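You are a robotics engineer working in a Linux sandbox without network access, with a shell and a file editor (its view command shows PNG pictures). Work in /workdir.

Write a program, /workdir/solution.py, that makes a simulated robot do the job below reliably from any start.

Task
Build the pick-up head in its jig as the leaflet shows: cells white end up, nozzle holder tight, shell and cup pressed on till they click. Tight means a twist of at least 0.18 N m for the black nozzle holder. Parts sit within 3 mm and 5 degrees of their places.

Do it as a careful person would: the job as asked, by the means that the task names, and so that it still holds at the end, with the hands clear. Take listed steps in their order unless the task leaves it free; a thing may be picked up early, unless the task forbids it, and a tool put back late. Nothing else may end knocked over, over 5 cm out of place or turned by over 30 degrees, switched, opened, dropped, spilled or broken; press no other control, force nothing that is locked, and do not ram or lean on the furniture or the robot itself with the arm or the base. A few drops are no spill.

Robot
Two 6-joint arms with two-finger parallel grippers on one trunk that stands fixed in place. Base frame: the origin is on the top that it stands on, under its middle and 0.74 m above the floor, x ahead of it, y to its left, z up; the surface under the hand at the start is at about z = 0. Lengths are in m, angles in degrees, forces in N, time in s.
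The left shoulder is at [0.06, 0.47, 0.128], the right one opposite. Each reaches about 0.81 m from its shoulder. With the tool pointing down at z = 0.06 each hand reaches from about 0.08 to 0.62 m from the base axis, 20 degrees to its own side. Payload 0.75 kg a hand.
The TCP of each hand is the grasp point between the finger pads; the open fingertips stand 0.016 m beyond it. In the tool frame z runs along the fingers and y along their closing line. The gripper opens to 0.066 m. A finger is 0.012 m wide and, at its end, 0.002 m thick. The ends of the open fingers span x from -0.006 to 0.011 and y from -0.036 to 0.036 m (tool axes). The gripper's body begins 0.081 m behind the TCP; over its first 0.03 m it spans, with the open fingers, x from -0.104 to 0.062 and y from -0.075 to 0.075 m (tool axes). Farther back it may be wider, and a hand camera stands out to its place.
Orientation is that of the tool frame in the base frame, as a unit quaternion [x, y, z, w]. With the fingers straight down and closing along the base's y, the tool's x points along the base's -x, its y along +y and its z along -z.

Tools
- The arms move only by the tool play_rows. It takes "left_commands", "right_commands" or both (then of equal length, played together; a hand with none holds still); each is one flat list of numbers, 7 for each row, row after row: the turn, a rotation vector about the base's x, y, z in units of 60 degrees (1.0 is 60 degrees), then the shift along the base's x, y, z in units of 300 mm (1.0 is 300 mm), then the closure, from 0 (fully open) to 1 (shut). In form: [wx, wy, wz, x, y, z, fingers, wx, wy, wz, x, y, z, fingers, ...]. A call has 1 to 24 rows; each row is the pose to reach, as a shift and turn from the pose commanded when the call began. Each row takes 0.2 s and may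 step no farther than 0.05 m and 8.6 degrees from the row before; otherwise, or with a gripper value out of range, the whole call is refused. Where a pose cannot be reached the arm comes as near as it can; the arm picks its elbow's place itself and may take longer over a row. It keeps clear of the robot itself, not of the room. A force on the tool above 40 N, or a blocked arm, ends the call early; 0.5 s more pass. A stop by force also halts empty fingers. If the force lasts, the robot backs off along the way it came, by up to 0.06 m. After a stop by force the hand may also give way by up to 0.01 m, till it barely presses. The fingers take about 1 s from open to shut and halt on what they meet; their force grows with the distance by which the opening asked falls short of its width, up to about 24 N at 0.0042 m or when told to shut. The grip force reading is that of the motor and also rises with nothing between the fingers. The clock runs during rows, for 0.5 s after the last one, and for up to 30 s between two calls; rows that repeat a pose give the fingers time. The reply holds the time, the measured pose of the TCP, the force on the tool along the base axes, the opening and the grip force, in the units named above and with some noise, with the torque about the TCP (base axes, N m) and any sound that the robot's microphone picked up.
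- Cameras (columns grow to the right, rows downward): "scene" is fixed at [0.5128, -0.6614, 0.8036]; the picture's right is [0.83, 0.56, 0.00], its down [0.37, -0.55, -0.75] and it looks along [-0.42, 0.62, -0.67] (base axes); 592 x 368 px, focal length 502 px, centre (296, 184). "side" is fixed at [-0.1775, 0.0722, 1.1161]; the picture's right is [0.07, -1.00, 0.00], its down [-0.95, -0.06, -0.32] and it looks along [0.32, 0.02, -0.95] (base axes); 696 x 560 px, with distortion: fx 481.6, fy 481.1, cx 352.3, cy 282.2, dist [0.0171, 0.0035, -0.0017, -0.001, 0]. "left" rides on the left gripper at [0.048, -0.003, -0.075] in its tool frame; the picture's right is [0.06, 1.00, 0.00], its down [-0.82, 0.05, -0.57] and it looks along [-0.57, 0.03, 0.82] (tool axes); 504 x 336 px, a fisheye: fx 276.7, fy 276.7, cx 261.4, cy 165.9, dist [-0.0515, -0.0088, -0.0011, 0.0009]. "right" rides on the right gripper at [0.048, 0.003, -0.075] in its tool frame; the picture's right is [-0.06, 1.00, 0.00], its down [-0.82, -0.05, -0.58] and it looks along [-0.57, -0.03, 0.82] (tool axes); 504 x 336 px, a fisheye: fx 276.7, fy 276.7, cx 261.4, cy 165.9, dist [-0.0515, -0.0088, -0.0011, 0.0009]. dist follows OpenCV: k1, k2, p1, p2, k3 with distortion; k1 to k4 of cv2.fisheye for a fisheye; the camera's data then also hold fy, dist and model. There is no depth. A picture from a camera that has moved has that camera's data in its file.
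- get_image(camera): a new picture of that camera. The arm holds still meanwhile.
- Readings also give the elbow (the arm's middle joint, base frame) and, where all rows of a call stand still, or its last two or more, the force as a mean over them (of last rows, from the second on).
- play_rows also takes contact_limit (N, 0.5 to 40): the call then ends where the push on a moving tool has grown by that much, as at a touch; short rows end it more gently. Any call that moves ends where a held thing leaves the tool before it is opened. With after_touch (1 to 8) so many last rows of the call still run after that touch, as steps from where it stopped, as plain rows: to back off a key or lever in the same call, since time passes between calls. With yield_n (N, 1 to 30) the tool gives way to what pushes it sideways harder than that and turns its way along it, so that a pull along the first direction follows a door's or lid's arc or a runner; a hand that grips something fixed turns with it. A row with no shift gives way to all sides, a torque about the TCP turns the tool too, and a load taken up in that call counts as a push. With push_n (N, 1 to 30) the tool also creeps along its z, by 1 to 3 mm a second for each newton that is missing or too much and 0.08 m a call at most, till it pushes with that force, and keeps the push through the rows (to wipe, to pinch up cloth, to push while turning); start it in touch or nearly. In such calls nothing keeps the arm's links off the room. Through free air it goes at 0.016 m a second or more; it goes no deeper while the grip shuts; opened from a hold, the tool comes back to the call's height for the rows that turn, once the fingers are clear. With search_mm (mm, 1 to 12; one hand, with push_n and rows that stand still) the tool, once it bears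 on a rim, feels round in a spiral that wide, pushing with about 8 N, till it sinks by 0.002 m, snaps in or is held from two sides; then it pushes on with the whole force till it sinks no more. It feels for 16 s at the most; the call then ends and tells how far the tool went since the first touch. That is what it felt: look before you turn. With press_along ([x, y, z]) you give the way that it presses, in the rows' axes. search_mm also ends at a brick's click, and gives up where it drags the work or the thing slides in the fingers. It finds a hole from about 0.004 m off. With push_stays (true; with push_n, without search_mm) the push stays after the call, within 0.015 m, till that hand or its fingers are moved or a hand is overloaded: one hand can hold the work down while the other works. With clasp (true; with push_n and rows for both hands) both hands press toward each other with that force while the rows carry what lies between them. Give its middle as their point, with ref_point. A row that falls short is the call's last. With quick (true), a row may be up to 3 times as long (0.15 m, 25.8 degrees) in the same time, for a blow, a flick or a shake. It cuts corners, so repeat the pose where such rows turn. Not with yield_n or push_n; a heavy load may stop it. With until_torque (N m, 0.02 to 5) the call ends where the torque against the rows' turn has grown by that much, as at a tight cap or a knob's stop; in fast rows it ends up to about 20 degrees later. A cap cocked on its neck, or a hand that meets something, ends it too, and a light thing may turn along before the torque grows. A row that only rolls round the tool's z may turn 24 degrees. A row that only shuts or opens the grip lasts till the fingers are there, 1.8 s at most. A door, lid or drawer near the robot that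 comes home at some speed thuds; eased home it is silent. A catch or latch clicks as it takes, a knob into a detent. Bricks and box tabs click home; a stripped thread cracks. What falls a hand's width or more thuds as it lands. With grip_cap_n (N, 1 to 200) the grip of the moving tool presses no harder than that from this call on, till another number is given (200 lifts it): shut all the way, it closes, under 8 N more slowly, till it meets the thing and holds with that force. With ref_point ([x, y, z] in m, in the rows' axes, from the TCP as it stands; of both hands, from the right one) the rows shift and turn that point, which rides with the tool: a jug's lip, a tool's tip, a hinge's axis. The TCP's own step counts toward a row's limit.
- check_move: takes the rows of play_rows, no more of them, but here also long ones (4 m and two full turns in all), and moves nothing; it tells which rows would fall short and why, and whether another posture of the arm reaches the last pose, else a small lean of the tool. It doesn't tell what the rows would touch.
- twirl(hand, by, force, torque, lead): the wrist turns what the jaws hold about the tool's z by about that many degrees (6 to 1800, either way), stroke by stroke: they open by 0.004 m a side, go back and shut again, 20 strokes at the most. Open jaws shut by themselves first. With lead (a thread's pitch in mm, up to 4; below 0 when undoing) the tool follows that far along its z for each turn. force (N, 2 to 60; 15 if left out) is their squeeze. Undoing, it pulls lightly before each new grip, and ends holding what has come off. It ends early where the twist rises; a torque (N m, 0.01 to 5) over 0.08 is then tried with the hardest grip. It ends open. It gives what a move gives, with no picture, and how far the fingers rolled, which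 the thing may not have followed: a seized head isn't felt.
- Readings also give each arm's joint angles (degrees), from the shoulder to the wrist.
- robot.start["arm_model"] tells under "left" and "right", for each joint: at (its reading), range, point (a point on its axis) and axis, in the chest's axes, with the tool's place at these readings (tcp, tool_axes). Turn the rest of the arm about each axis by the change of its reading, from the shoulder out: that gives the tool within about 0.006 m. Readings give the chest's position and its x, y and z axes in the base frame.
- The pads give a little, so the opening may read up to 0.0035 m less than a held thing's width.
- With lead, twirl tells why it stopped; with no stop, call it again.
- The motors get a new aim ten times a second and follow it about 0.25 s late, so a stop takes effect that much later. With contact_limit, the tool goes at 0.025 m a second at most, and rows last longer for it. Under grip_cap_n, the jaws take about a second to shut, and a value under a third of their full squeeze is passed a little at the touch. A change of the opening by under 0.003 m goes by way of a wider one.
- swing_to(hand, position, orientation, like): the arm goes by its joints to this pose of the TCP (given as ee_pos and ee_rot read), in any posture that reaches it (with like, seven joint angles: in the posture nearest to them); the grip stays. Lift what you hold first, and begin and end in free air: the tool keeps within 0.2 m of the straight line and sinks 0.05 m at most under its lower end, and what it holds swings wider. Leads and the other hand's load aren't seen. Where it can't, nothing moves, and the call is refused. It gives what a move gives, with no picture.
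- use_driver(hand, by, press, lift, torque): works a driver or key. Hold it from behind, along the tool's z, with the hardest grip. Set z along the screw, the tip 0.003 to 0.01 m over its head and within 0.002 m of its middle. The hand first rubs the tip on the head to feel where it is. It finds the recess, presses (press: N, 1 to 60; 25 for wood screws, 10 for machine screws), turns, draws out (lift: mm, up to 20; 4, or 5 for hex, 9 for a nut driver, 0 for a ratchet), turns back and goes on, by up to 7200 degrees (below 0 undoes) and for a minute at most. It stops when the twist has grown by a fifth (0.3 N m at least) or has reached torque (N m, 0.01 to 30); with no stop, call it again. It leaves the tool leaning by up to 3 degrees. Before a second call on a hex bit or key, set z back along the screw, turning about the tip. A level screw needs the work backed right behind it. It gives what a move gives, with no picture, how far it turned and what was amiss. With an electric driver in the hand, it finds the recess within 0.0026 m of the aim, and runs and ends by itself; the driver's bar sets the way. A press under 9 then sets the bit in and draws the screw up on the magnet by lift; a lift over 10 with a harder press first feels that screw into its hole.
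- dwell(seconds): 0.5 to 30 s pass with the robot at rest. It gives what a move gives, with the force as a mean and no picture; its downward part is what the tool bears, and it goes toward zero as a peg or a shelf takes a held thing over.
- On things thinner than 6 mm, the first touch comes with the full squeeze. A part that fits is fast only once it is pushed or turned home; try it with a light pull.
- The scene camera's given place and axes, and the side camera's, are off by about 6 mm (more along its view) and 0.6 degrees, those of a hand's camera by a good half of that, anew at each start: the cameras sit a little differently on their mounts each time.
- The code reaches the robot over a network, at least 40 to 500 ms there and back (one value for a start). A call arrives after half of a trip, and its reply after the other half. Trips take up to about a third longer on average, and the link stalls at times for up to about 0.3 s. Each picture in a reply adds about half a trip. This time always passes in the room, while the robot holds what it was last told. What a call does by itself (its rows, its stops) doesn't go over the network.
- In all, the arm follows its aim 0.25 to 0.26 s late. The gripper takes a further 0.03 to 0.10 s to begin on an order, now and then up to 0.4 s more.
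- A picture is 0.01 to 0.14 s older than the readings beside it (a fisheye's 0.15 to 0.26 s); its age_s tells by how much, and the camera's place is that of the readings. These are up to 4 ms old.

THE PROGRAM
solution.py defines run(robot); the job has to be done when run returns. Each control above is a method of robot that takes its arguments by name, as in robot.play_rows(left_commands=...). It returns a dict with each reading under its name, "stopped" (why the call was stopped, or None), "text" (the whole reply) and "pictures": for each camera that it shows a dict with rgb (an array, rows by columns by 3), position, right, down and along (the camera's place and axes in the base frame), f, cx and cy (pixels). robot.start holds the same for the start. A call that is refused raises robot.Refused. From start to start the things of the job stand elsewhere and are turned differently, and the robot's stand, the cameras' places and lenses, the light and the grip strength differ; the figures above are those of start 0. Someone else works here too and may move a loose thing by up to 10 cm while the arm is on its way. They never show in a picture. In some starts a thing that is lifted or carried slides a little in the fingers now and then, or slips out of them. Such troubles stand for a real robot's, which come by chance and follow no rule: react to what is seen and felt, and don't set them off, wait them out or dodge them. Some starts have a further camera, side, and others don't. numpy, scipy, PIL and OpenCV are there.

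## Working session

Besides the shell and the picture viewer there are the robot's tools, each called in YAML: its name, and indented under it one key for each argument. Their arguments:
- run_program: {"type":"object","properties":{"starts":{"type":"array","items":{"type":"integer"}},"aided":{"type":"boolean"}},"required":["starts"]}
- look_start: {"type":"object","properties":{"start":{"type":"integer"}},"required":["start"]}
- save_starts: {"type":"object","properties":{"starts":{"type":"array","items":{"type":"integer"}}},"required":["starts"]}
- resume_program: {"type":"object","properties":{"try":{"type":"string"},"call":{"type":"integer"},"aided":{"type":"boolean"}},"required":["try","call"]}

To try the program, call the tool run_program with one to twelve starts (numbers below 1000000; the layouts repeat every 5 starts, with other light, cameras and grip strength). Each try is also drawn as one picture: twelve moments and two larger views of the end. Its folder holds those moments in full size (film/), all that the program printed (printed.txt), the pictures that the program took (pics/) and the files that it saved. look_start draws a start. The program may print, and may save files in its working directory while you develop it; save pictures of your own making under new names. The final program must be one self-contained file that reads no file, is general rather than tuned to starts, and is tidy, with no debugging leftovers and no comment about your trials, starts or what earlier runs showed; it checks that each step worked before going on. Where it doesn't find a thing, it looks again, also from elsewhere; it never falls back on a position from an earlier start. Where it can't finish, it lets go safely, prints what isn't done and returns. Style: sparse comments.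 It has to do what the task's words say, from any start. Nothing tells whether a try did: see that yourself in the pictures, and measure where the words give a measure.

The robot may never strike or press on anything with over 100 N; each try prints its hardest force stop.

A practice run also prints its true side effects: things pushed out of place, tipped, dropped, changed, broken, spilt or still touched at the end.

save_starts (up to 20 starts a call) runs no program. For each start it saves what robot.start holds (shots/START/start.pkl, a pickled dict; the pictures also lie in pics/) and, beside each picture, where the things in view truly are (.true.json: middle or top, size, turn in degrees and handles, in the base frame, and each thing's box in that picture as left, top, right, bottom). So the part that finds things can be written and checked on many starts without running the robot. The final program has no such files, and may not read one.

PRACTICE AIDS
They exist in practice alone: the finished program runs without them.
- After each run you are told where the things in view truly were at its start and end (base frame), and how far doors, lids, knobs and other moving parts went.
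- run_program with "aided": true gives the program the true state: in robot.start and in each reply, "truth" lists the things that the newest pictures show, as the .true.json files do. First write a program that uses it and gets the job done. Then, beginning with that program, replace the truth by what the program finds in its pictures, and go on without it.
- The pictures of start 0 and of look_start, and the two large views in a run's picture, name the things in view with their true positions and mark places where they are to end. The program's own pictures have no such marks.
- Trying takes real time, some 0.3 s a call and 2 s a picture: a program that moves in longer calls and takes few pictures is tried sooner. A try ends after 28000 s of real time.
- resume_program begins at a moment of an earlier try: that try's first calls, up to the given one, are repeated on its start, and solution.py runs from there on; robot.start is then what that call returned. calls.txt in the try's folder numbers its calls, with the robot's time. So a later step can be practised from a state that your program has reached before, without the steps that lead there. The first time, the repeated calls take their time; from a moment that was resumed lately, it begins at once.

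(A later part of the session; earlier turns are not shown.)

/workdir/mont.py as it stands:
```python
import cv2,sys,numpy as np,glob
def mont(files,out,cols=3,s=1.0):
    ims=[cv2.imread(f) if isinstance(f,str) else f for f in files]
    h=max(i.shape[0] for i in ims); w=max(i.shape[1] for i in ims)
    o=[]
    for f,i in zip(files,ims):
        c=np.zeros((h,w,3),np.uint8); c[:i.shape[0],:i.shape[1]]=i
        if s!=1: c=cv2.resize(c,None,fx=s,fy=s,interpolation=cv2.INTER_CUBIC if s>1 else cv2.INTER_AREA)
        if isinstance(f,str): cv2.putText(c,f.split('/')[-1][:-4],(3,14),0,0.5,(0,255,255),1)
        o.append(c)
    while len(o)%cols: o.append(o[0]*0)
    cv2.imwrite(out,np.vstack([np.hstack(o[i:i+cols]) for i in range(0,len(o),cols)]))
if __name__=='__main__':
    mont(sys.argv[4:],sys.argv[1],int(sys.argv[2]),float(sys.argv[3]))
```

run_program:
  starts: [2,3,4,7,9,10,12,14]
  aided: true

```text
start 2: the program ran to its end; ended at 1368 s after 980 calls; force stops 0; side effects: none; picture: runs/043_start2/film.png
truly, at the start (base frame, m): purple cell middle [0.003, 0.338, 0.029], turned 93.0 degrees; purple cell middle [0.005, 0.293, 0.029], turned 93.0 degrees; small air pump middle [0.007, 0.248, 0.03], turned 93.0 degrees; yellow filter middle [0.009, 0.203, 0.016], turned 93.0 degrees; green seal ring middle [0.033, -0.097, 0.015], turned 63.0 degrees; white shell middle [0.104, 0.336, 0.035], turned -98.0 degrees; black nozzle holder middle [0.173, 0.001, 0.026], turned 103.0 degrees; red suction cup middle [0.131, -0.231, 0.009], turned 115.0 degrees; leaflet middle [0.439, -0.53, 0.133], turned -90.0 degrees; white sample box right lid wing middle [0.201, -0.499, 0.002], turned to 0.0 degrees (shut 90.0, open 0.0); white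 sample box right back ear middle [0.212, -0.6, 0.002], turned to 0.0 degrees (shut 90.0, open 0.0); white sample box right side middle [0.212, -0.702, 0.002], turned to -0.0 degrees (shut 90.0, open 0.0); white sample box lid middle [0.1, -0.502, 0.002], turned to -0.0 degrees (shut 90.0, open 0.0); white sample box lid flap middle [0.1, -0.41, 0.002], turned to 0.0 degrees (shut 90.0, open 0.0); white sample box back wall middle [0.1, -0.599, 0.002], turned to -0.0 degrees (shut 90.0, open 0.0); white sample box middle [0.1, -0.702, 0.002], turned 0.0 degrees
truly, at the end (base frame, m): purple cell middle [0.149, 0.08, 0.039], turned 168.0 degrees; purple cell middle [0.153, 0.164, 0.012], turned -160.0 degrees; small air pump middle [0.13, 0.09, 0.04], turned -79.0 degrees; yellow filter middle [0.14, 0.09, 0.088], turned 111.0 degrees; green seal ring middle [0.14, 0.09, 0.079], turned 81.0 degrees; white shell middle [0.14, 0.09, 0.055], turned -90.0 degrees; black nozzle holder middle [0.14, 0.09, 0.107], turned 92.0 degrees; red suction cup middle [0.14, 0.09, 0.134], turned 124.0 degrees; leaflet middle [0.439, -0.53, 0.133], turned -90.0 degrees; white sample box right lid wing middle [0.201, -0.499, 0.002], turned to 0.0 degrees (shut 90.0, open 0.0); white sample box lid flap middle [0.1, -0.41, 0.002], turned to 0.0 degrees (shut 90.0, open 0.0); white sample box lid middle [0.1, -0.502, 0.002], turned to -0.0 degrees (shut 90.0, open 0.0); leaflet middle [0.369, 0.106, 0.133], turned -92.0 degrees; white sample box right back ear middle [0.212, -0.6, 0.002], turned to 0.0 degrees (shut 90.0, open 0.0); parts block middle [0.006, 0.268, 0.007], turned -87.0 degrees; white sample box back wall middle [0.1, -0.599, 0.002], turned to -0.0 degrees (shut 90.0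, open 0.0)
truly, parts that move: white sample box right lid wing turns from 90 (shut) to 0 (open) degrees: 0 at the start, 0 to 0 on the way, 0 at the end; white sample box right back ear turns from 90 (shut) to 0 (open) degrees: 0 at the start, 0 to 0 on the way, 0 at the end; white sample box right side turns from 90 (shut) to 0 (open) degrees: -0 at the start, -0 to -0 on the way, -0 at the end; white sample box lid turns from 90 (shut) to 0 (open) degrees: -0 at the start, -0 to -0 on the way, -0 at the end; white sample box lid flap turns from 90 (shut) to 0 (open) degrees: 0 at the start, 0 to 0 on the way, 0 at the end; white sample box back wall turns from 90 (shut) to 0 (open) degrees: -0 at the start, -0 to -0 on the way, -0 at the end
Fitting the cell: the cell does not go in.
done

start 3: the program ran to its end; ended at 1652 s after 786 calls; force stops 0; side effects: none; picture: runs/043_start3/film.png
truly, at the start (base frame, m): purple cell middle [0.009, 0.309, 0.029], turned 102.0 degrees; purple cell middle [0.018, 0.265, 0.029], turned 102.0 degrees; small air pump middle [0.027, 0.221, 0.03], turned 102.0 degrees; yellow filter middle [0.036, 0.177, 0.016], turned 102.0 degrees; green seal ring middle [0.027, -0.118, 0.015], turned 68.0 degrees; white shell middle [0.248, 0.142, 0.035], turned -74.0 degrees; black nozzle holder middle [0.144, -0.174, 0.026], turned 117.0 degrees; red suction cup middle [0.189, -0.29, 0.009], turned 115.0 degrees; leaflet middle [0.389, -0.58, 0.133], turned -90.0 degrees; leaflet middle [0.392, 0.15, 0.133], turned -89.0 degrees; white sample box right lid wing middle [0.151, -0.549, 0.002], turned to 0.0 degrees (shut 90.0, open 0.0); white sample box right back ear middle [0.162, -0.65, 0.002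], turned to 0.0 degrees (shut 90.0, open 0.0); white sample box lid middle [0.05, -0.552, 0.002], turned to -0.0 degrees (shut 90.0, open 0.0); white sample box back wall middle [0.05, -0.649, 0.002], turned to -0.0 degrees (shut 90.0, open 0.0)
truly, at the end (base frame, m): purple cell middle [0.099, 0.03, 0.039], turned -18.0 degrees; purple cell middle [0.099, 0.049, 0.039], turned 101.0 degrees; small air pump middle [0.081, 0.04, 0.04], turned -122.0 degrees; yellow filter middle [0.09, 0.04, 0.088], turned 103.0 degrees; green seal ring middle [0.035, -0.119, 0.014], turned 75.0 degrees; white shell middle [0.09, 0.04, 0.055], turned -90.0 degrees; black nozzle holder middle [0.144, -0.174, 0.026], turned 117.0 degrees; red suction cup middle [0.189, -0.29, 0.009], turned 115.0 degrees; seal rest middle [0.029, -0.118, 0.008], turned -110.0 degrees; grey end plate middle [0.09, 0.04, 0.018], turned -90.0 degrees; leaflet middle [0.389, -0.58, 0.133], turned -90.0 degrees; white sample box right lid wing middle [0.151, -0.549, 0.002], turned to 0.0 degrees (shut 90.0, open 0.0); parts block middle [0.023, 0.241, 0.007], turned -78.0 degrees; white sample box lid middle [0.05, -0.552, 0.002], turned to -0.0 degrees (shut 90.0, open 0.0); white sample box right back ear middle [0.162, -0.65, 0.002], turned to 0.0 degrees (shut 90.0, open 0.0); white sample box left lid wing middle [-0.051, -0.549, 0.002], turned to 0.0 degrees (shut 90.0, open 0.0)
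truly, parts that move: white sample box right lid wing turns from 90 (shut) to 0 (open) degrees: 0 at the start, 0 to 0 on the way, 0 at the end; white sample box right back ear turns from 90 (shut) to 0 (open) degrees: 0 at the start, 0 to 0 on the way, 0 at the end; white sample box lid turns from 90 (shut) to 0 (open) degrees: -0 at the start, -0 to -0 on the way, -0 at the end; white sample box back wall turns from 90 (shut) to 0 (open) degrees: -0 at the start, -0 to -0 on the way, -0 at the end; white sample box right side turns from 90 (shut) to 0 (open) degrees: -0 at the start, -0 to -0 on the way, -0 at the end; white sample box left lid wing turns from 90 (shut) to 0 (open) degrees: 0 at the start, 0 to 0 on the way, 0 at the end
Fitting the seal ring: the seal ring is not between the fingers.
Fitting the seal ring: the seal ring could not be picked up.
Fitting the seal ring: the seal ring could not be picked up.
Fitting the seal ring: the seal ring could not be picked up.
Fitting the seal ring: the seal ring could not be picked up.
Fitting the seal ring: the seal ring could not be picked up.
Fitting the seal ring: the seal ring could not be picked up.
Fitting the seal ring: the seal ring could not be picked up.
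Fitting the seal ring: the seal ring could not be picked up.
Fitting the seal ring: the seal ring could not be picked up.
TROUBLE the seal ring could not be fitted

start 4: the program ran to its end; ended at 3343 s after 2819 calls; force stops 0; side effects: ph cell1 is still touched; picture: runs/043_start4/film.png
truly, at the start (base frame, m): purple cell middle [0.104, -0.301, 0.029], turned -119.0 degrees; purple cell middle [0.126, -0.261, 0.029], turned -119.0 degrees; small air pump middle [0.148, -0.222, 0.03], turned -119.0 degrees; yellow filter middle [0.17, -0.183, 0.016], turned -119.0 degrees; green seal ring middle [0.055, 0.095, 0.015], turned -58.0 degrees; white shell middle [0.018, -0.308, 0.035], turned 97.0 degrees; black nozzle holder middle [0.098, -0.034, 0.026], turned -129.0 degrees; red suction cup middle [-0.036, 0.131, 0.009], turned -98.0 degrees; parts block middle [0.137, -0.242, 0.007], turned 61.0 degrees; white sample box left lid wing middle [0.152, 0.449, 0.002], turned to 0.0 degrees (shut 90.0, open 0.0); white sample box left back ear middle [0.162, 0.55, 0.002], turned to 0.0 degrees (shut 90.0, open 0.0); white sample box left side middle [0.162, 0.652, 0.002], turned to 0.0 degrees (shut 90.0, open 0.0); white sample box lid middle [0.05, 0.452, 0.002], turned to -0.0 degrees (shut 90.0, open 0.0); white sample box lid flap middle [0.05, 0.36, 0.002], turned to 0.0 degrees (shut 90.0, open 0.0); white sample box left front ear middle [0.162, 0.754, 0.002], turned to -0.0 degrees (shut 90.0, open 0.0)
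truly, at the end (base frame, m): purple cell middle [0.104, -0.301, 0.029], turned -119.0 degrees; purple cell middle [0.018, -0.12, 0.069], turned 158.0 degrees; small air pump middle [0.148, -0.222, 0.03], turned -119.0 degrees; yellow filter middle [0.17, -0.183, 0.016], turned -119.0 degrees; green seal ring middle [0.055, 0.095, 0.015], turned -58.0 degrees; white shell middle [0.018, -0.308, 0.035], turned 97.0 degrees; black nozzle holder middle [0.098, -0.034, 0.026], turned -129.0 degrees; red suction cup middle [-0.036, 0.131, 0.009], turned -98.0 degrees; grey end plate middle [0.01, -0.14, 0.018], turned 90.0 degrees; parts block middle [0.137, -0.242, 0.007], turned 61.0 degrees; seal rest middle [0.055, 0.095, 0.008], turned 122.0 degrees; leaflet middle [-0.297, -0.16, 0.133], turned 97.0 degrees; white sample box left lid wing middle [0.152, 0.449, 0.002], turned to 0.0 degrees (shut 90.0, open 0.0); white sample box left back ear middle [0.162, 0.55, 0.002], turned to 0.0 degrees (shut 90.0, open 0.0); white sample box lid flap middle [0.05, 0.36, 0.002], turned to 0.0 degrees (shut 90.0, open 0.0); white sample box lid middle [0.05, 0.452, 0.002], turned to -0.0 degrees (shut 90.0, open 0.0)
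truly, parts that move: white sample box left lid wing turns from 90 (shut) to 0 (open) degrees: 0 at the start, 0 to 0 on the way, 0 at the end; white sample box left back ear turns from 90 (shut) to 0 (open) degrees: 0 at the start, 0 to 0 on the way, 0 at the end; white sample box left side turns from 90 (shut) to 0 (open) degrees: 0 at the start, 0 to 0 on the way, 0 at the end; white sample box lid turns from 90 (shut) to 0 (open) degrees: -0 at the start, -0 to -0 on the way, -0 at the end; white sample box lid flap turns from 90 (shut) to 0 (open) degrees: 0 at the start, 0 to 0 on the way, 0 at the end; white sample box left front ear turns from 90 (shut) to 0 (open) degrees: -0 at the start, -0 to -0 on the way, -0 at the end; white sample box right lid wing turns from 90 (shut) to 0 (open) degrees: 0 at the start, 0 to 0 on the way, 0 at the end; white sample box back wall turns from 90 (shut) to 0 (open) degrees: -0 at the start, -0 to -0 on the way, -0 at the end
Fitting the cell: the cell does not go in.
Fitting the cell: the cell does not go in.
Fitting the cell: the cell does not go in.
Fitting the cell: the cell does not go in.
Fitting the cell: the cell does not go in.
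Fitting the cell: the cell does not go in.
Fitting the cell: the cell does not go in.
Fitting the cell: the cell does not go in.
Fitting the cell: the cell does not go in.
Fitting the cell: the cell does not go in.
TROUBLE the cell could not be fitted

start 7: the program ran to its end; ended at 743 s after 399 calls; force stops 0; side effects: none; picture: runs/043_start7/film.png
truly, at the start (base frame, m): purple cell middle [0.003, 0.338, 0.029], turned 93.0 degrees; purple cell middle [0.005, 0.293, 0.029], turned 93.0 degrees; small air pump middle [0.007, 0.248, 0.03], turned 93.0 degrees; yellow filter middle [0.009, 0.203, 0.016], turned 93.0 degrees; green seal ring middle [0.033, -0.097, 0.015], turned 63.0 degrees; white shell middle [0.104, 0.336, 0.035], turned -98.0 degrees; black nozzle holder middle [0.173, 0.001, 0.026], turned 103.0 degrees; red suction cup middle [0.131, -0.231, 0.009], turned 115.0 degrees; leaflet middle [0.439, -0.53, 0.133], turned -90.0 degrees; white sample box right lid wing middle [0.201, -0.499, 0.002], turned to 0.0 degrees (shut 90.0, open 0.0); white sample box right back ear middle [0.212, -0.6, 0.002], turned to 0.0 degrees (shut 90.0, open 0.0); white sample box right side middle [0.212, -0.702, 0.002], turned to -0.0 degrees (shut 90.0, open 0.0); white sample box lid middle [0.1, -0.502, 0.002], turned to -0.0 degrees (shut 90.0, open 0.0); white sample box lid flap middle [0.1, -0.41, 0.002], turned to 0.0 degrees (shut 90.0, open 0.0); leaflet middle [0.369, 0.106, 0.133], turned -92.0 degrees; white sample box back wall middle [0.1, -0.599, 0.002], turned to -0.0 degrees (shut 90.0, open 0.0)
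truly, at the end (base frame, m): purple cell middle [0.15, 0.083, 0.05], turned 150.0 degrees; purple cell middle [0.15, 0.101, 0.04], turned 132.0 degrees; small air pump middle [0.007, 0.248, 0.03], turned 93.0 degrees; yellow filter middle [0.009, 0.203, 0.016], turned 93.0 degrees; green seal ring middle [0.033, -0.097, 0.015], turned 63.0 degrees; white shell middle [0.104, 0.336, 0.035], turned -98.0 degrees; black nozzle holder middle [0.173, 0.001, 0.026], turned 103.0 degrees; red suction cup middle [0.131, -0.231, 0.009], turned 115.0 degrees; seal rest middle [0.033, -0.097, 0.008], turned -117.0 degrees; grey end plate middle [0.14, 0.09, 0.018], turned -90.0 degrees; leaflet middle [0.369, 0.106, 0.133], turned -92.0 degrees; parts block middle [0.006, 0.27, 0.007], turned -87.0 degrees; white sample box lid flap middle [0.1, -0.41, 0.002], turned to 0.0 degrees (shut 90.0, open 0.0)
truly, parts that move: white sample box right lid wing turns from 90 (shut) to 0 (open) degrees: 0 at the start, 0 to 0 on the way, 0 at the end; white sample box right back ear turns from 90 (shut) to 0 (open) degrees: 0 at the start, 0 to 0 on the way, 0 at the end; white sample box right side turns from 90 (shut) to 0 (open) degrees: -0 at the start, -0 to -0 on the way, -0 at the end; white sample box lid turns from 90 (shut) to 0 (open) degrees: -0 at the start, -0 to -0 on the way, -0 at the end; white sample box lid flap turns from 90 (shut) to 0 (open) degrees: 0 at the start, 0 to 0 on the way, 0 at the end; white sample box back wall turns from 90 (shut) to 0 (open) degrees: -0 at the start, -0 to -0 on the way, -0 at the end; white sample box left back ear turns from 90 (shut) to 0 (open) degrees: 0 at the start, 0 to 0 on the way, 0 at the end
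Fitting the cell: the cell is nowhere to be seen.
Fitting the cell: the cell is nowhere to be seen.
Fitting the cell: the cell is nowhere to be seen.
Fitting the cell: the cell is nowhere to be seen.
Fitting the cell: the cell is nowhere to be seen.
Fitting the cell: the cell is nowhere to be seen.
Fitting the cell: the cell is nowhere to be seen.
Fitting the cell: the cell is nowhere to be seen.
Fitting the cell: the cell is nowhere to be seen.
TROUBLE the cell could not be fitted

start 9: the program ran to its end; ended at 1391 s after 954 calls; force stops 0; side effects: none; picture: runs/043_start9/film.png
truly, at the start (base frame, m): purple cell middle [0.104, -0.301, 0.029], turned -119.0 degrees; purple cell middle [0.126, -0.261, 0.029], turned -119.0 degrees; small air pump middle [0.148, -0.222, 0.03], turned -119.0 degrees; yellow filter middle [0.17, -0.183, 0.016], turned -119.0 degrees; green seal ring middle [0.055, 0.095, 0.015], turned -58.0 degrees; white shell middle [0.018, -0.308, 0.035], turned 97.0 degrees; black nozzle holder middle [0.098, -0.034, 0.026], turned -129.0 degrees; red suction cup middle [-0.036, 0.131, 0.009], turned -98.0 degrees; parts block middle [0.137, -0.242, 0.007], turned 61.0 degrees; white sample box left lid wing middle [0.151, 0.449, 0.002], turned to 0.0 degrees (shut 90.0, open 0.0); white sample box left back ear middle [0.162, 0.55, 0.002], turned to 0.0 degrees (shut 90.0, open 0.0); white sample box left side middle [0.162, 0.652, 0.002], turned to 0.0 degrees (shut 90.0, open 0.0); white sample box lid middle [0.05, 0.452, 0.002], turned to -0.0 degrees (shut 90.0, open 0.0); white sample box back wall middle [0.05, 0.549, 0.002], turned to -0.0 degrees (shut 90.0, open 0.0); white sample box lid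 flap middle [0.05, 0.36, 0.002], turned to 0.0 degrees (shut 90.0, open 0.0); white sample box left front ear middle [0.162, 0.754, 0.002], turned to -0.0 degrees (shut 90.0, open 0.0)
truly, at the end (base frame, m): purple cell middle [0.0, -0.13, 0.039], turned -123.0 degrees; purple cell middle [0.0, -0.149, 0.039], turned -60.0 degrees; small air pump middle [0.02, -0.14, 0.04], turned 21.0 degrees; yellow filter middle [0.01, -0.14, 0.088], turned -104.0 degrees; green seal ring middle [0.01, -0.14, 0.079], turned -65.0 degrees; white shell middle [0.01, -0.14, 0.055], turned 90.0 degrees; black nozzle holder middle [0.01, -0.14, 0.107], turned -104.0 degrees; red suction cup middle [0.01, -0.14, 0.134], turned -81.0 degrees; white sample box left lid wing middle [0.151, 0.449, 0.002], turned to 0.0 degrees (shut 90.0, open 0.0); parts block middle [0.138, -0.242, 0.007], turned 60.0 degrees; white sample box left back ear middle [0.162, 0.55, 0.002], turned to 0.0 degrees (shut 90.0, open 0.0); white sample box lid flap middle [0.05, 0.36, 0.002], turned to 0.0 degrees (shut 90.0, open 0.0); white sample box lid middle [0.05, 0.452, 0.002], turned to -0.0 degrees (shut 90.0, open 0.0); white sample box back wall middle [0.05, 0.549, 0.002], turned to -0.0 degrees (shut 90.0, open 0.0); white sample box left side middle [0.162, 0.652, 0.002], turned to 0.0 degrees (shut 90.0, open 0.0); white sample box right lid wing middle [-0.051, 0.449, 0.002], turned to 0.0 degrees (shut 90.0, open 0.0)
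truly, parts that move: white sample box left lid wing turns from 90 (shut) to 0 (open) degrees: 0 at the start, 0 to 0 on the way, 0 at the end; white sample box left back ear turns from 90 (shut) to 0 (open) degrees: 0 at the start, 0 to 0 on the way, 0 at the end; white sample box left side turns from 90 (shut) to 0 (open) degrees: 0 at the start, 0 to 0 on the way, 0 at the end; white sample box lid turns from 90 (shut) to 0 (open) degrees: -0 at the start, -0 to -0 on the way, -0 at the end; white sample box back wall turns from 90 (shut) to 0 (open) degrees: -0 at the start, -0 to -0 on the way, -0 at the end; white sample box lid flap turns from 90 (shut) to 0 (open) degrees: 0 at the start, 0 to 0 on the way, 0 at the end; white sample box left front ear turns from 90 (shut) to 0 (open) degrees: -0 at the start, -0 to -0 on the way, -0 at the end; white sample box right lid wing turns from 90 (shut) to 0 (open) degrees: 0 at the start, 0 to 0 on the way, 0 at the end
Fitting the nozzle holder: the nozzle holder is not down on the ring.
done

start 10: the program ran to its end; ended at 1017 s after 682 calls; force stops 0; side effects: none; picture: runs/043_start10/film.png
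truly, at the start (base frame, m): purple cell middle [0.015, 0.256, 0.029], turned 103.0 degrees; purple cell middle [0.026, 0.212, 0.029], turned 103.0 degrees; small air pump middle [0.036, 0.168, 0.03], turned 103.0 degrees; yellow filter middle [0.046, 0.124, 0.016], turned 103.0 degrees; green seal ring middle [0.171, -0.023, 0.015], turned 82.0 degrees; white shell middle [0.164, 0.212, 0.035], turned -95.0 degrees; black nozzle holder middle [0.117, -0.131, 0.026], turned 128.0 degrees; red suction cup middle [0.211, -0.146, 0.009], turned 115.0 degrees; leaflet middle [0.425, -0.045, 0.133], turned -83.0 degrees; seal rest middle [0.171, -0.023, 0.008], turned -98.0 degrees; grey end plate middle [0.14, 0.09, 0.018], turned -90.0 degrees; parts block middle [0.031, 0.19, 0.007], turned -77.0 degrees
truly, at the end (base frame, m): purple cell middle [0.15, 0.08, 0.039], turned 132.0 degrees; purple cell middle [0.149, 0.099, 0.039], turned 124.0 degrees; small air pump middle [0.13, 0.09, 0.04], turned 156.0 degrees; yellow filter middle [0.14, 0.09, 0.088], turned 125.0 degrees; green seal ring middle [0.14, 0.09, 0.079], turned 74.0 degrees; white shell middle [0.14, 0.09, 0.055], turned -90.0 degrees; black nozzle holder middle [0.14, 0.09, 0.107], turned 131.0 degrees; red suction cup middle [0.14, 0.09, 0.134], turned 112.0 degrees; leaflet middle [0.439, -0.53, 0.133], turned -90.0 degrees; white sample box right lid wing middle [0.202, -0.499, 0.002], turned to 0.0 degrees (shut 90.0, open 0.0); white sample box lid flap middle [0.1, -0.41, 0.002], turned to 0.0 degrees (shut 90.0, open 0.0); white sample box lid middle [0.1, -0.502, 0.002], turned to -0.0 degrees (shut 90.0, open 0.0); white sample box right back ear middle [0.212, -0.6, 0.002], turned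 to 0.0 degrees (shut 90.0, open 0.0); white sample box back wall middle [0.1, -0.599, 0.002], turned to -0.0 degrees (shut 90.0, open 0.0); leaflet middle [0.425, -0.045, 0.133], turned -83.0 degrees; parts block middle [0.031, 0.192, 0.007], turned -77.0 degrees
truly, parts that move: white sample box lid flap turns from 90 (shut) to 0 (open) degrees: 0 at the start, 0 to 0 on the way, 0 at the end; white sample box right lid wing turns from 90 (shut) to 0 (open) degrees: 0 at the start, 0 to 0 on the way, 0 at the end; white sample box lid turns from 90 (shut) to 0 (open) degrees: -0 at the start, -0 to -0 on the way, -0 at the end; white sample box right back ear turns from 90 (shut) to 0 (open) degrees: 0 at the start, 0 to 0 on the way, 0 at the end; white sample box back wall turns from 90 (shut) to 0 (open) degrees: -0 at the start, -0 to -0 on the way, -0 at the end
done

start 12: the program ran to its end; ended at 1700 s after 922 calls; force stops 0; side effects: none; picture: runs/043_start12/film.png
truly, at the start (base frame, m): purple cell middle [0.003, 0.338, 0.029], turned 93.0 degrees; purple cell middle [0.005, 0.293, 0.029], turned 93.0 degrees; small air pump middle [0.007, 0.248, 0.03], turned 93.0 degrees; yellow filter middle [0.009, 0.203, 0.016], turned 93.0 degrees; green seal ring middle [0.033, -0.097, 0.015], turned 63.0 degrees; white shell middle [0.104, 0.336, 0.035], turned -98.0 degrees; black nozzle holder middle [0.173, 0.001, 0.026], turned 103.0 degrees; red suction cup middle [0.131, -0.231, 0.009], turned 115.0 degrees; leaflet middle [0.369, 0.106, 0.133], turned -92.0 degrees; grey end plate middle [0.14, 0.09, 0.018], turned -90.0 degrees; seal rest middle [0.033, -0.097, 0.008], turned -117.0 degrees; parts block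 middle [0.006, 0.271, 0.007], turned -87.0 degrees
truly, at the end (base frame, m): purple cell middle [0.149, 0.082, 0.04], turned 147.0 degrees; purple cell middle [0.15, 0.099, 0.039], turned 124.0 degrees; small air pump middle [0.13, 0.09, 0.04], turned -78.0 degrees; yellow filter middle [0.009, 0.203, 0.016], turned 93.0 degrees; green seal ring middle [0.033, -0.097, 0.015], turned 63.0 degrees; white shell middle [0.137, 0.098, 0.059], turned 178.0 degrees; black nozzle holder middle [0.173, 0.001, 0.026], turned 103.0 degrees; red suction cup middle [0.131, -0.231, 0.009], turned 115.0 degrees; seal rest middle [0.033, -0.097, 0.008], turned -117.0 degrees; grey end plate middle [0.14, 0.09, 0.018], turned -90.0 degrees; leaflet middle [0.369, 0.106, 0.133], turned -92.0 degrees; parts block middle [0.006, 0.27, 0.007], turned -87.0 degrees
truly, parts that move: white sample box lid flap turns from 90 (shut) to 0 (open) degrees: 0 at the start, 0 to 0 on the way, 0 at the end; white sample box right lid wing turns from 90 (shut) to 0 (open) degrees: 0 at the start, 0 to 0 on the way, 0 at the end; white sample box lid turns from 90 (shut) to 0 (open) degrees: -0 at the start, -0 to -0 on the way, -0 at the end; white sample box right back ear turns from 90 (shut) to 0 (open) degrees: 0 at the start, 0 to 0 on the way, 0 at the end; white sample box back wall turns from 90 (shut) to 0 (open) degrees: -0 at the start, -0 to -0 on the way, -0 at the end
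Fitting the shell: the shell does not go in.
Fitting the shell: the shell is nowhere to be seen.
Fitting the shell: the shell is nowhere to be seen.
Fitting the shell: the shell is nowhere to be seen.
Fitting the shell: the shell is nowhere to be seen.
Fitting the shell: the shell is nowhere to be seen.
Fitting the shell: the shell is nowhere to be seen.
Fitting the shell: the shell is nowhere to be seen.
Fitting the shell: the shell is nowhere to be seen.
TROUBLE the shell could not be fitted

start 14: the program ran to its end; ended at 1187 s after 809 calls; force stops 0; side effects: none; picture: runs/043_start14/film.png
truly, at the start (base frame, m): purple cell middle [0.104, -0.301, 0.029], turned -119.0 degrees; purple cell middle [0.126, -0.261, 0.029], turned -119.0 degrees; small air pump middle [0.148, -0.222, 0.03], turned -119.0 degrees; yellow filter middle [0.17, -0.183, 0.016], turned -119.0 degrees; green seal ring middle [0.055, 0.095, 0.015], turned -58.0 degrees; white shell middle [0.018, -0.308, 0.035], turned 97.0 degrees; black nozzle holder middle [0.098, -0.034, 0.026], turned -129.0 degrees; red suction cup middle [-0.036, 0.131, 0.009], turned -98.0 degrees; white sample box left lid wing middle [0.152, 0.449, 0.002], turned to 0.0 degrees (shut 90.0, open 0.0); white sample box left back ear middle [0.162, 0.55, 0.002], turned to 0.0 degrees (shut 90.0, open 0.0); white sample box left side middle [0.162, 0.652, 0.002], turned to 0.0 degrees (shut 90.0, open 0.0); white sample box lid middle [0.05, 0.452, 0.002], turned to -0.0 degrees (shut 90.0, open 0.0); white sample box back wall middle [0.05, 0.549, 0.002], turned to -0.0 degrees (shut 90.0, open 0.0); white sample box lid flap middle [0.05, 0.36, 0.002], turned to 0.0 degrees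 (shut 90.0, open 0.0); parts block middle [0.137, -0.242, 0.007], turned 61.0 degrees; white sample box left front ear middle [0.162, 0.754, 0.002], turned to -0.0 degrees (shut 90.0, open 0.0)
truly, at the end (base frame, m): purple cell middle [0.0, -0.131, 0.039], turned -123.0 degrees; purple cell middle [0.0, -0.149, 0.039], turned -68.0 degrees; small air pump middle [0.019, -0.14, 0.04], turned 22.0 degrees; yellow filter middle [0.01, -0.14, 0.088], turned -71.0 degrees; green seal ring middle [0.01, -0.139, 0.079], turned -68.0 degrees; white shell middle [0.01, -0.14, 0.055], turned 88.0 degrees; black nozzle holder middle [0.01, -0.14, 0.107], turned -107.0 degrees; red suction cup middle [0.01, -0.14, 0.134], turned -88.0 degrees; white sample box left lid wing middle [0.152, 0.449, 0.002], turned to 0.0 degrees (shut 90.0, open 0.0); parts block middle [0.137, -0.242, 0.007], turned 61.0 degrees; white sample box left back ear middle [0.162, 0.55, 0.002], turned to 0.0 degrees (shut 90.0, open 0.0); white sample box lid flap middle [0.05, 0.36, 0.002], turned to 0.0 degrees (shut 90.0, open 0.0); white sample box lid middle [0.05, 0.452, 0.002], turned to -0.0 degrees (shut 90.0, open 0.0); white sample box back wall middle [0.05, 0.549, 0.002], turned to -0.0 degrees (shut 90.0, open 0.0); white sample box right lid wing middle [-0.051, 0.449, 0.002], turned to 0.0 degrees (shut 90.0, open 0.0)
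truly, parts that move: white sample box left lid wing turns from 90 (shut) to 0 (open) degrees: 0 at the start, 0 to 0 on the way, 0 at the end; white sample box left back ear turns from 90 (shut) to 0 (open) degrees: 0 at the start, 0 to 0 on the way, 0 at the end; white sample box left side turns from 90 (shut) to 0 (open) degrees: 0 at the start, 0 to 0 on the way, 0 at the end; white sample box lid turns from 90 (shut) to 0 (open) degrees: -0 at the start, -0 to -0 on the way, -0 at the end; white sample box back wall turns from 90 (shut) to 0 (open) degrees: -0 at the start, -0 to -0 on the way, -0 at the end; white sample box lid flap turns from 90 (shut) to 0 (open) degrees: 0 at the start, 0 to 0 on the way, 0 at the end; white sample box left front ear turns from 90 (shut) to 0 (open) degrees: -0 at the start, -0 to -0 on the way, -0 at the end; white sample box right lid wing turns from 90 (shut) to 0 (open) degrees: 0 at the start, 0 to 0 on the way, 0 at the end
done
```

```bash
cd /workdir; grep -v "sink" runs/043_start4/say.txt | cut -c1-190 | sed 's/None |//g; s/  */ /g' | sed -n 1,90p
```

```text
 route 1 [0.3] 6
 route 1 [0.3] 6
 route 1 [0.3] 23
 route 1 [0.3] 20
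 route 1 [0.3] 3
 route 1 [0.3] 4
 route 1 [0.3] 5
 route 1 [0.3] 13
 route 1 [0.3] 23
 route 1 [0.3] 20
 route 1 [0.3] 3
 route 1 [0.3] 4
 route 1 [0.3] 4
 route 1 [0.3] 13
leaflet 407.81450704202626 -1 0.27000000000000013 -0.15999999999999986 0.1499999999999999
== checkpoint 0 call 32 t 61.2
pick cell right 0.03 lean 0.0 yaw 80.42361330699144
 route 1 [0.3] 11
 look11 c34 [ 0.26 -0.37 0.22 -0.16 0.13 -0.34] rack:0.98 shel:0.97 nozz:0.95 cell:1.00 cell:0.89 pump:0.58 filt:0.96 
 route 1 [0.3] 2
 look12 c36 [ 0.11 0.22 -0.32 0.03 -0.03 -0.09] rack:0.99 shel:0.99 cell:0.91 cell:0.91 pump:0.71 filt:0.93 
 look13 c40 [-0.02 -0.29 0.23 0.01 0.03 -0.02] rack:0.96 shel:0.98 cell:0.85 cell:0.78 pump:0.70 filt:0.89 
 held 0.0132 21.0 [ 3.19 0. 42.38] [ 0.02 -0. ]
 look14 c53 [ 0.08 0.14 -0.13 0.04 0. -0.04] cell:0.81 rack:0.99 jig:0.75 shel:0.98 cell:0.96 pump:0.84 held [ 3.2 -0.31 41.9 ] [0.6 0.2]
insert cell 0.03
 route 1 [0.3] 7
 look15 c55 [ 0.3 -0.75 -0.13 -0.02 0.01 0.26] cell:0.87 jig:0.79 rack:0.97 end :0.59 seal:0.86 pump:0.87 filt:1.00 held [ 3.03 -0.19 41.54] [1.04 0.05]
 look16 c57 [-0.58 0.11 0.36 0.1 0.05 0.18] cell:0.83 jig:0.86 rack:1.00 end :0.71 seal:0.85 pump:0.80 filt:0.96 held [ 3.02 -0.17 41.38] [1.18 0.02]
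 look17 c59 [ 0.65 0.08 -0.34 -0. 0.12 -0.16] cell:0.82 jig:0.90 rack:0.99 end :0.76 seal:0.68 pump:0.64 filt:0.92 held [ 3.01 -0.16 41.34] [ 1.25 -0. ]
 look18 c62 [-0.03 0.04 0.02 -0.03 -0.01 -0.07] cell:0.80 jig:0.89 rack:0.97 end :0.68 nozz:0.00 seal:0.58 filt:0.89 held [ 2.98 -0.15 41.3 ] [ 1.32 -0.03]
 step [-0.34 -0.02 1.67] [ 0.3 -1.8 0.7] 
 step [-0.42 0.5 1.54] [-0.2 -0.2 2.3] 
 step [-0.68 0.67 1.02] [ 0.6 -1.1 4.2] 
 look19 c80 [ 0.06 0.09 0.03 -0.05 -0.05 -0.01] cell:0.76 jig:0.94 rack:0.99 end :0.70 seal:0.69 filt:0.89 held [ 2.96 -0.11 41.3 ] [ 1.39 -0.08]
 step [ 0.3 -0.13 3.8 ] [ 0.5 -1. 0.9] 
 step [ 0.46 -0.45 2.93] [ 0. -0.6 1.7] 
 step [ 0.31 -0.61 1.36] [-0.7 -0.4 2.5] 
 step [ 0.31 -0.31 1.06] [ 0.4 -1.2 4.6] 
 look20 c95 [-0.19 -0.03 -0.03 -0.03 0.1 -0.01] cell:0.80 jig:0.88 rack:0.97 end :0.69 seal:0.71 filt:0.92 held [ 2.96 -0.06 41.22] [ 1.43 -0.15]
 step [0.35 0.18 4.55] [ 1.1 -0.2 1. ] 
 step [ 0.25 -0.12 3.75] [0.1 0.6 1.4] 
 step [0.12 0.34 2.24] [0. 1.6 2.2] 
 step [ 0.12 -0.36 1.14] [1.1 0.8 3.2] 
 step [ 0.11 -0.26 1.14] [-0.2 -1. 8.1] 
 look21 c110 [ 0.26 0.02 0.15 -0.02 -0.13 0.02] cell:0.77 jig:0.92 rack:0.99 end :0.63 nozz:0.00 seal:0.64 filt:0.89 held [ 3. -0.06 41.14] [ 1.44 -0.18]
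 step [0.34 0.15 4.63] [-0.1 0.5 2.8] 
 step [ 0.25 -0.09 3.3 ] [-0.4 0.6 2.6] 
 step [0.33 0.11 1.4 ] [-0.5 0.4 3.7] 
 step [0.41 0.26 1.3 ] [ 0.2 -0.5 9.7] 
 look22 c124 [-0.08 0.25 0.03 0.07 0.07 0.23] cell:0.77 jig:0.90 rack:0.97 end :0.70 seal:0.56 filt:0.88 held [ 2.99 -0.04 41.16] [ 1.43 -0.23]
 step [-0.21 0.57 3.37] [0.7 1.2 1.3] 
 step [-0.03 -0.11 2.91] [-0.8 0.6 2.1] 
 step [-0.04 0.08 1.61] [-0.6 1.2 2.2] 
 step [0.03 0.25 1.4 ] [ 0.4 -0.3 8. ] 
 look23 c139 [ 0.07 -0.29 -0.12 -0.07 0.01 -0.19] cell:0.76 jig:0.83 rack:0.97 end :0.54 seal:0.62 filt:0.88 held [ 3. -0.03 41.08] [ 1.45 -0.25]
 step [-0.06 0.25 4.44] [0.3 0.9 1.7] 
 step [-0.17 0.45 3.94] [0.4 1.3 1.9] 
 step [0.01 0.55 2.44] [0. 1.7 2. ] 
 step [0.19 0.04 1.34] [-1.4 1.4 6.5] 
 look24 c156 [ 0.01 -0.08 0.01 -0.02 -0.02 -0.01] cell:0.76 jig:0.90 rack:0.96 end :0.64 nozz:0.00 seal:0.62 filt:0.88 held [ 3.06 -0.02 40.96] [ 1.44 -0.29]
 step [-0.03 -0. 4.3 ] [0. 1.2 2.1] 
 step [-0.13 0. 3.4 ] [-0.6 0. 1.5] 
 step [-0.44 0.4 2.01] [0.2 0.4 3.1] 
 step [-0.55 0.6 1.51] [0.2 0.6 5.8] 
 look25 c171 [ 0.05 0.06 0.1 0.01 0.02 -0.03] cell:0.77 jig:0.90 rack:1.00 end :0.64 nozz:0.61 pump:0.25 filt:0.88 held [ 3.08 -0.02 40.9 ] [ 1.46 -0.31]
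 step [-0.77 -0.25 1.85] [-0.2 0.5 5.1] 
 step [-0.72 0.73 1.89] [-0.8 0. 8.6] 
 look26 c189 [-0.01 0.08 -0.01 0.02 0.01 -0.02] cell:0.79 jig:0.90 rack:0.96 end :0.66 nozz:0.00 seal:0.67 filt:0.89 held [ 3.39 -0.03 40.73] [ 1.04 -0.26]
 step [-0.4 -0.56 3.52] [1. 0.5 0.7] 
 step [-0.62 0.06 3.27] [-0.6 1.9 2.2] 
 step [-0.78 0.54 2.82] [ 0.1 -0.1 3.1] 
 step [-0.79 1.04 1.82] [-0.5 0.4 4.3] 
 look27 c200 [-0.03 0.01 0.07 0.02 -0.01 0.02] cell:0.77 jig:0.92 rack:0.97 end :0.69 seal:0.60 filt:0.88 held [ 3.43 0.02 40.72] [ 0.98 -0.29]
 step [ 0.54 -0.74 2.36] [ 0.4 -2. 1. ] 
 step [ 0.46 -0.7 2.07] [ 0.4 -4.2 5. ] 
 look28 c216 [-0.03 0.14 0.09 -0.02 0. 0.08] cell:0.78 jig:0.89 rack:1.00 end :0.66 nozz:0.72 seal:0.73 pump:0.18 filt:0.89 held [ 3.45 0. 40.71] [ 0.96 -0.25]
 step [ 0.29 -0.46 3.59] [-0.1 -1.7 0.3] 
 step [-0.34 -0.8 2.42] [ 0.2 -1.1 1.7] 
 step [-0.34 -0.7 2.32] [ 0.3 -1.4 4.9] 
 look29 c229 [ 0.11 -0.03 -0.03 -0.03 -0.01 0. ] cell:0.77 jig:0.91 rack:0.96 end :0.69 seal:0.71 filt:0.88 held [ 3.45 0.02 40.68] [ 0.98 -0.28]
 step [-0.48 0.05 3.85] [-0.5 1.7 1.7] 
 step [0.42 0.21 3.66] [0.5 0.4 1.1] 
 step [ 0.43 -0.08 2.13] [-0.2 1.4 3.5] 
 step [0.43 0.02 2.03] [ 0.4 -1. 7.5] 
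 look30 c244 [-0.14 -0.11 -0.04 -0.02 0.03 0.03] cell:0.74 jig:0.90 rack:0.97 end :0.61 nozz:0.75 filt:0.89 held [ 3.48 0.02 40.69] [ 0.95 -0.25]
 step [-0.2 -0.48 2.28] [-0.4 0.5 3.2] 
 step [-0.18 -0.06 2.15] [-0.4 -1. 5.6] 
 step [-0.24 0.5 2.03] [-1.3 -1.9 6.7] 
 look31 c262 [ 0.03 -0.04 -0. 0. 0. -0.04] cell:0.73 jig:0.91 rack:0.96 end :0.68 seal:0.71 filt:0.88 held [ 3.6 0.05 40.52] [ 0.8 -0.26]
 step [-0.46 -0.13 3.85] [ 0.2 -1.4 0.2] 
```

```bash
cd /workdir && ls runs/043_start4 | head -8; python3 mont.py v/a.png 2 0.8 runs/043_start4/o015.jpg runs/043_start4/o017.jpg runs/043_start4/o018.jpg runs/043_start4/o030.jpg; cat t24.py t22.py
```

```text
calls.txt
film
film.png
log.pkl
o011.jpg
o012.jpg
o013.jpg
o014.jpg
import pickle,numpy as np,sys
st,L=pickle.load(open(f'runs/{sys.argv[1]}/log.pkl','rb'))
n=0
for i,l in enumerate(L):
    if l[0]=='get_image':
        n+=1
        if int(sys.argv[2])<=n<=int(sys.argv[3]): print(n,i,[(t['name'][-5:],(np.array(t.get('centre'))*1000).round().astype(int).tolist(),t.get('yaw'),t.get('tilt')) for t in l[2]['truth'] if any(k in t['name'] for k in sys.argv[4:])])
import sys,pickle,time
from solution import *
import solution as S
class Replay:
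    Refused=Exception
    def __init__(s,run):
        s.start,log=pickle.load(open(f'runs/{run}/log.pkl','rb')); s.log=log; s.i=0
    def __getattr__(s,name):
        def call(**k):
            pics=[j for j in range(s.i,len(s.log)) if s.log[j][0]=='get_image']
            if name=='get_image': s.i=pics[0]+1; return s.log[pics[0]][2]
            if name=='swing_to': s.i+=1; return s.log[s.i-1][2]
            return s.log[pics[0]-1][2]
        return call
S.say=lambda *a: print(*a) if 'route' not in a[0] else None
for run in sys.argv[1:]:
    t=time.time(); job=Job(Replay(run)); 
    job.station=lambda arm,*a: arm.read(arm.robot.play_rows()); job.park=lambda arm:None
    for a in job.arms: a.glide=lambda *a:None
    job.survey(); print(run,time.time()-t)
    for b in job.map.known: print(' ',b.kind,b.pose[:3,3]/MM,round(heading(b.pose)/DEG))
    for s,f in job.room.feet.items(): print(s,(0.06+s*f[::8])/MM)
```

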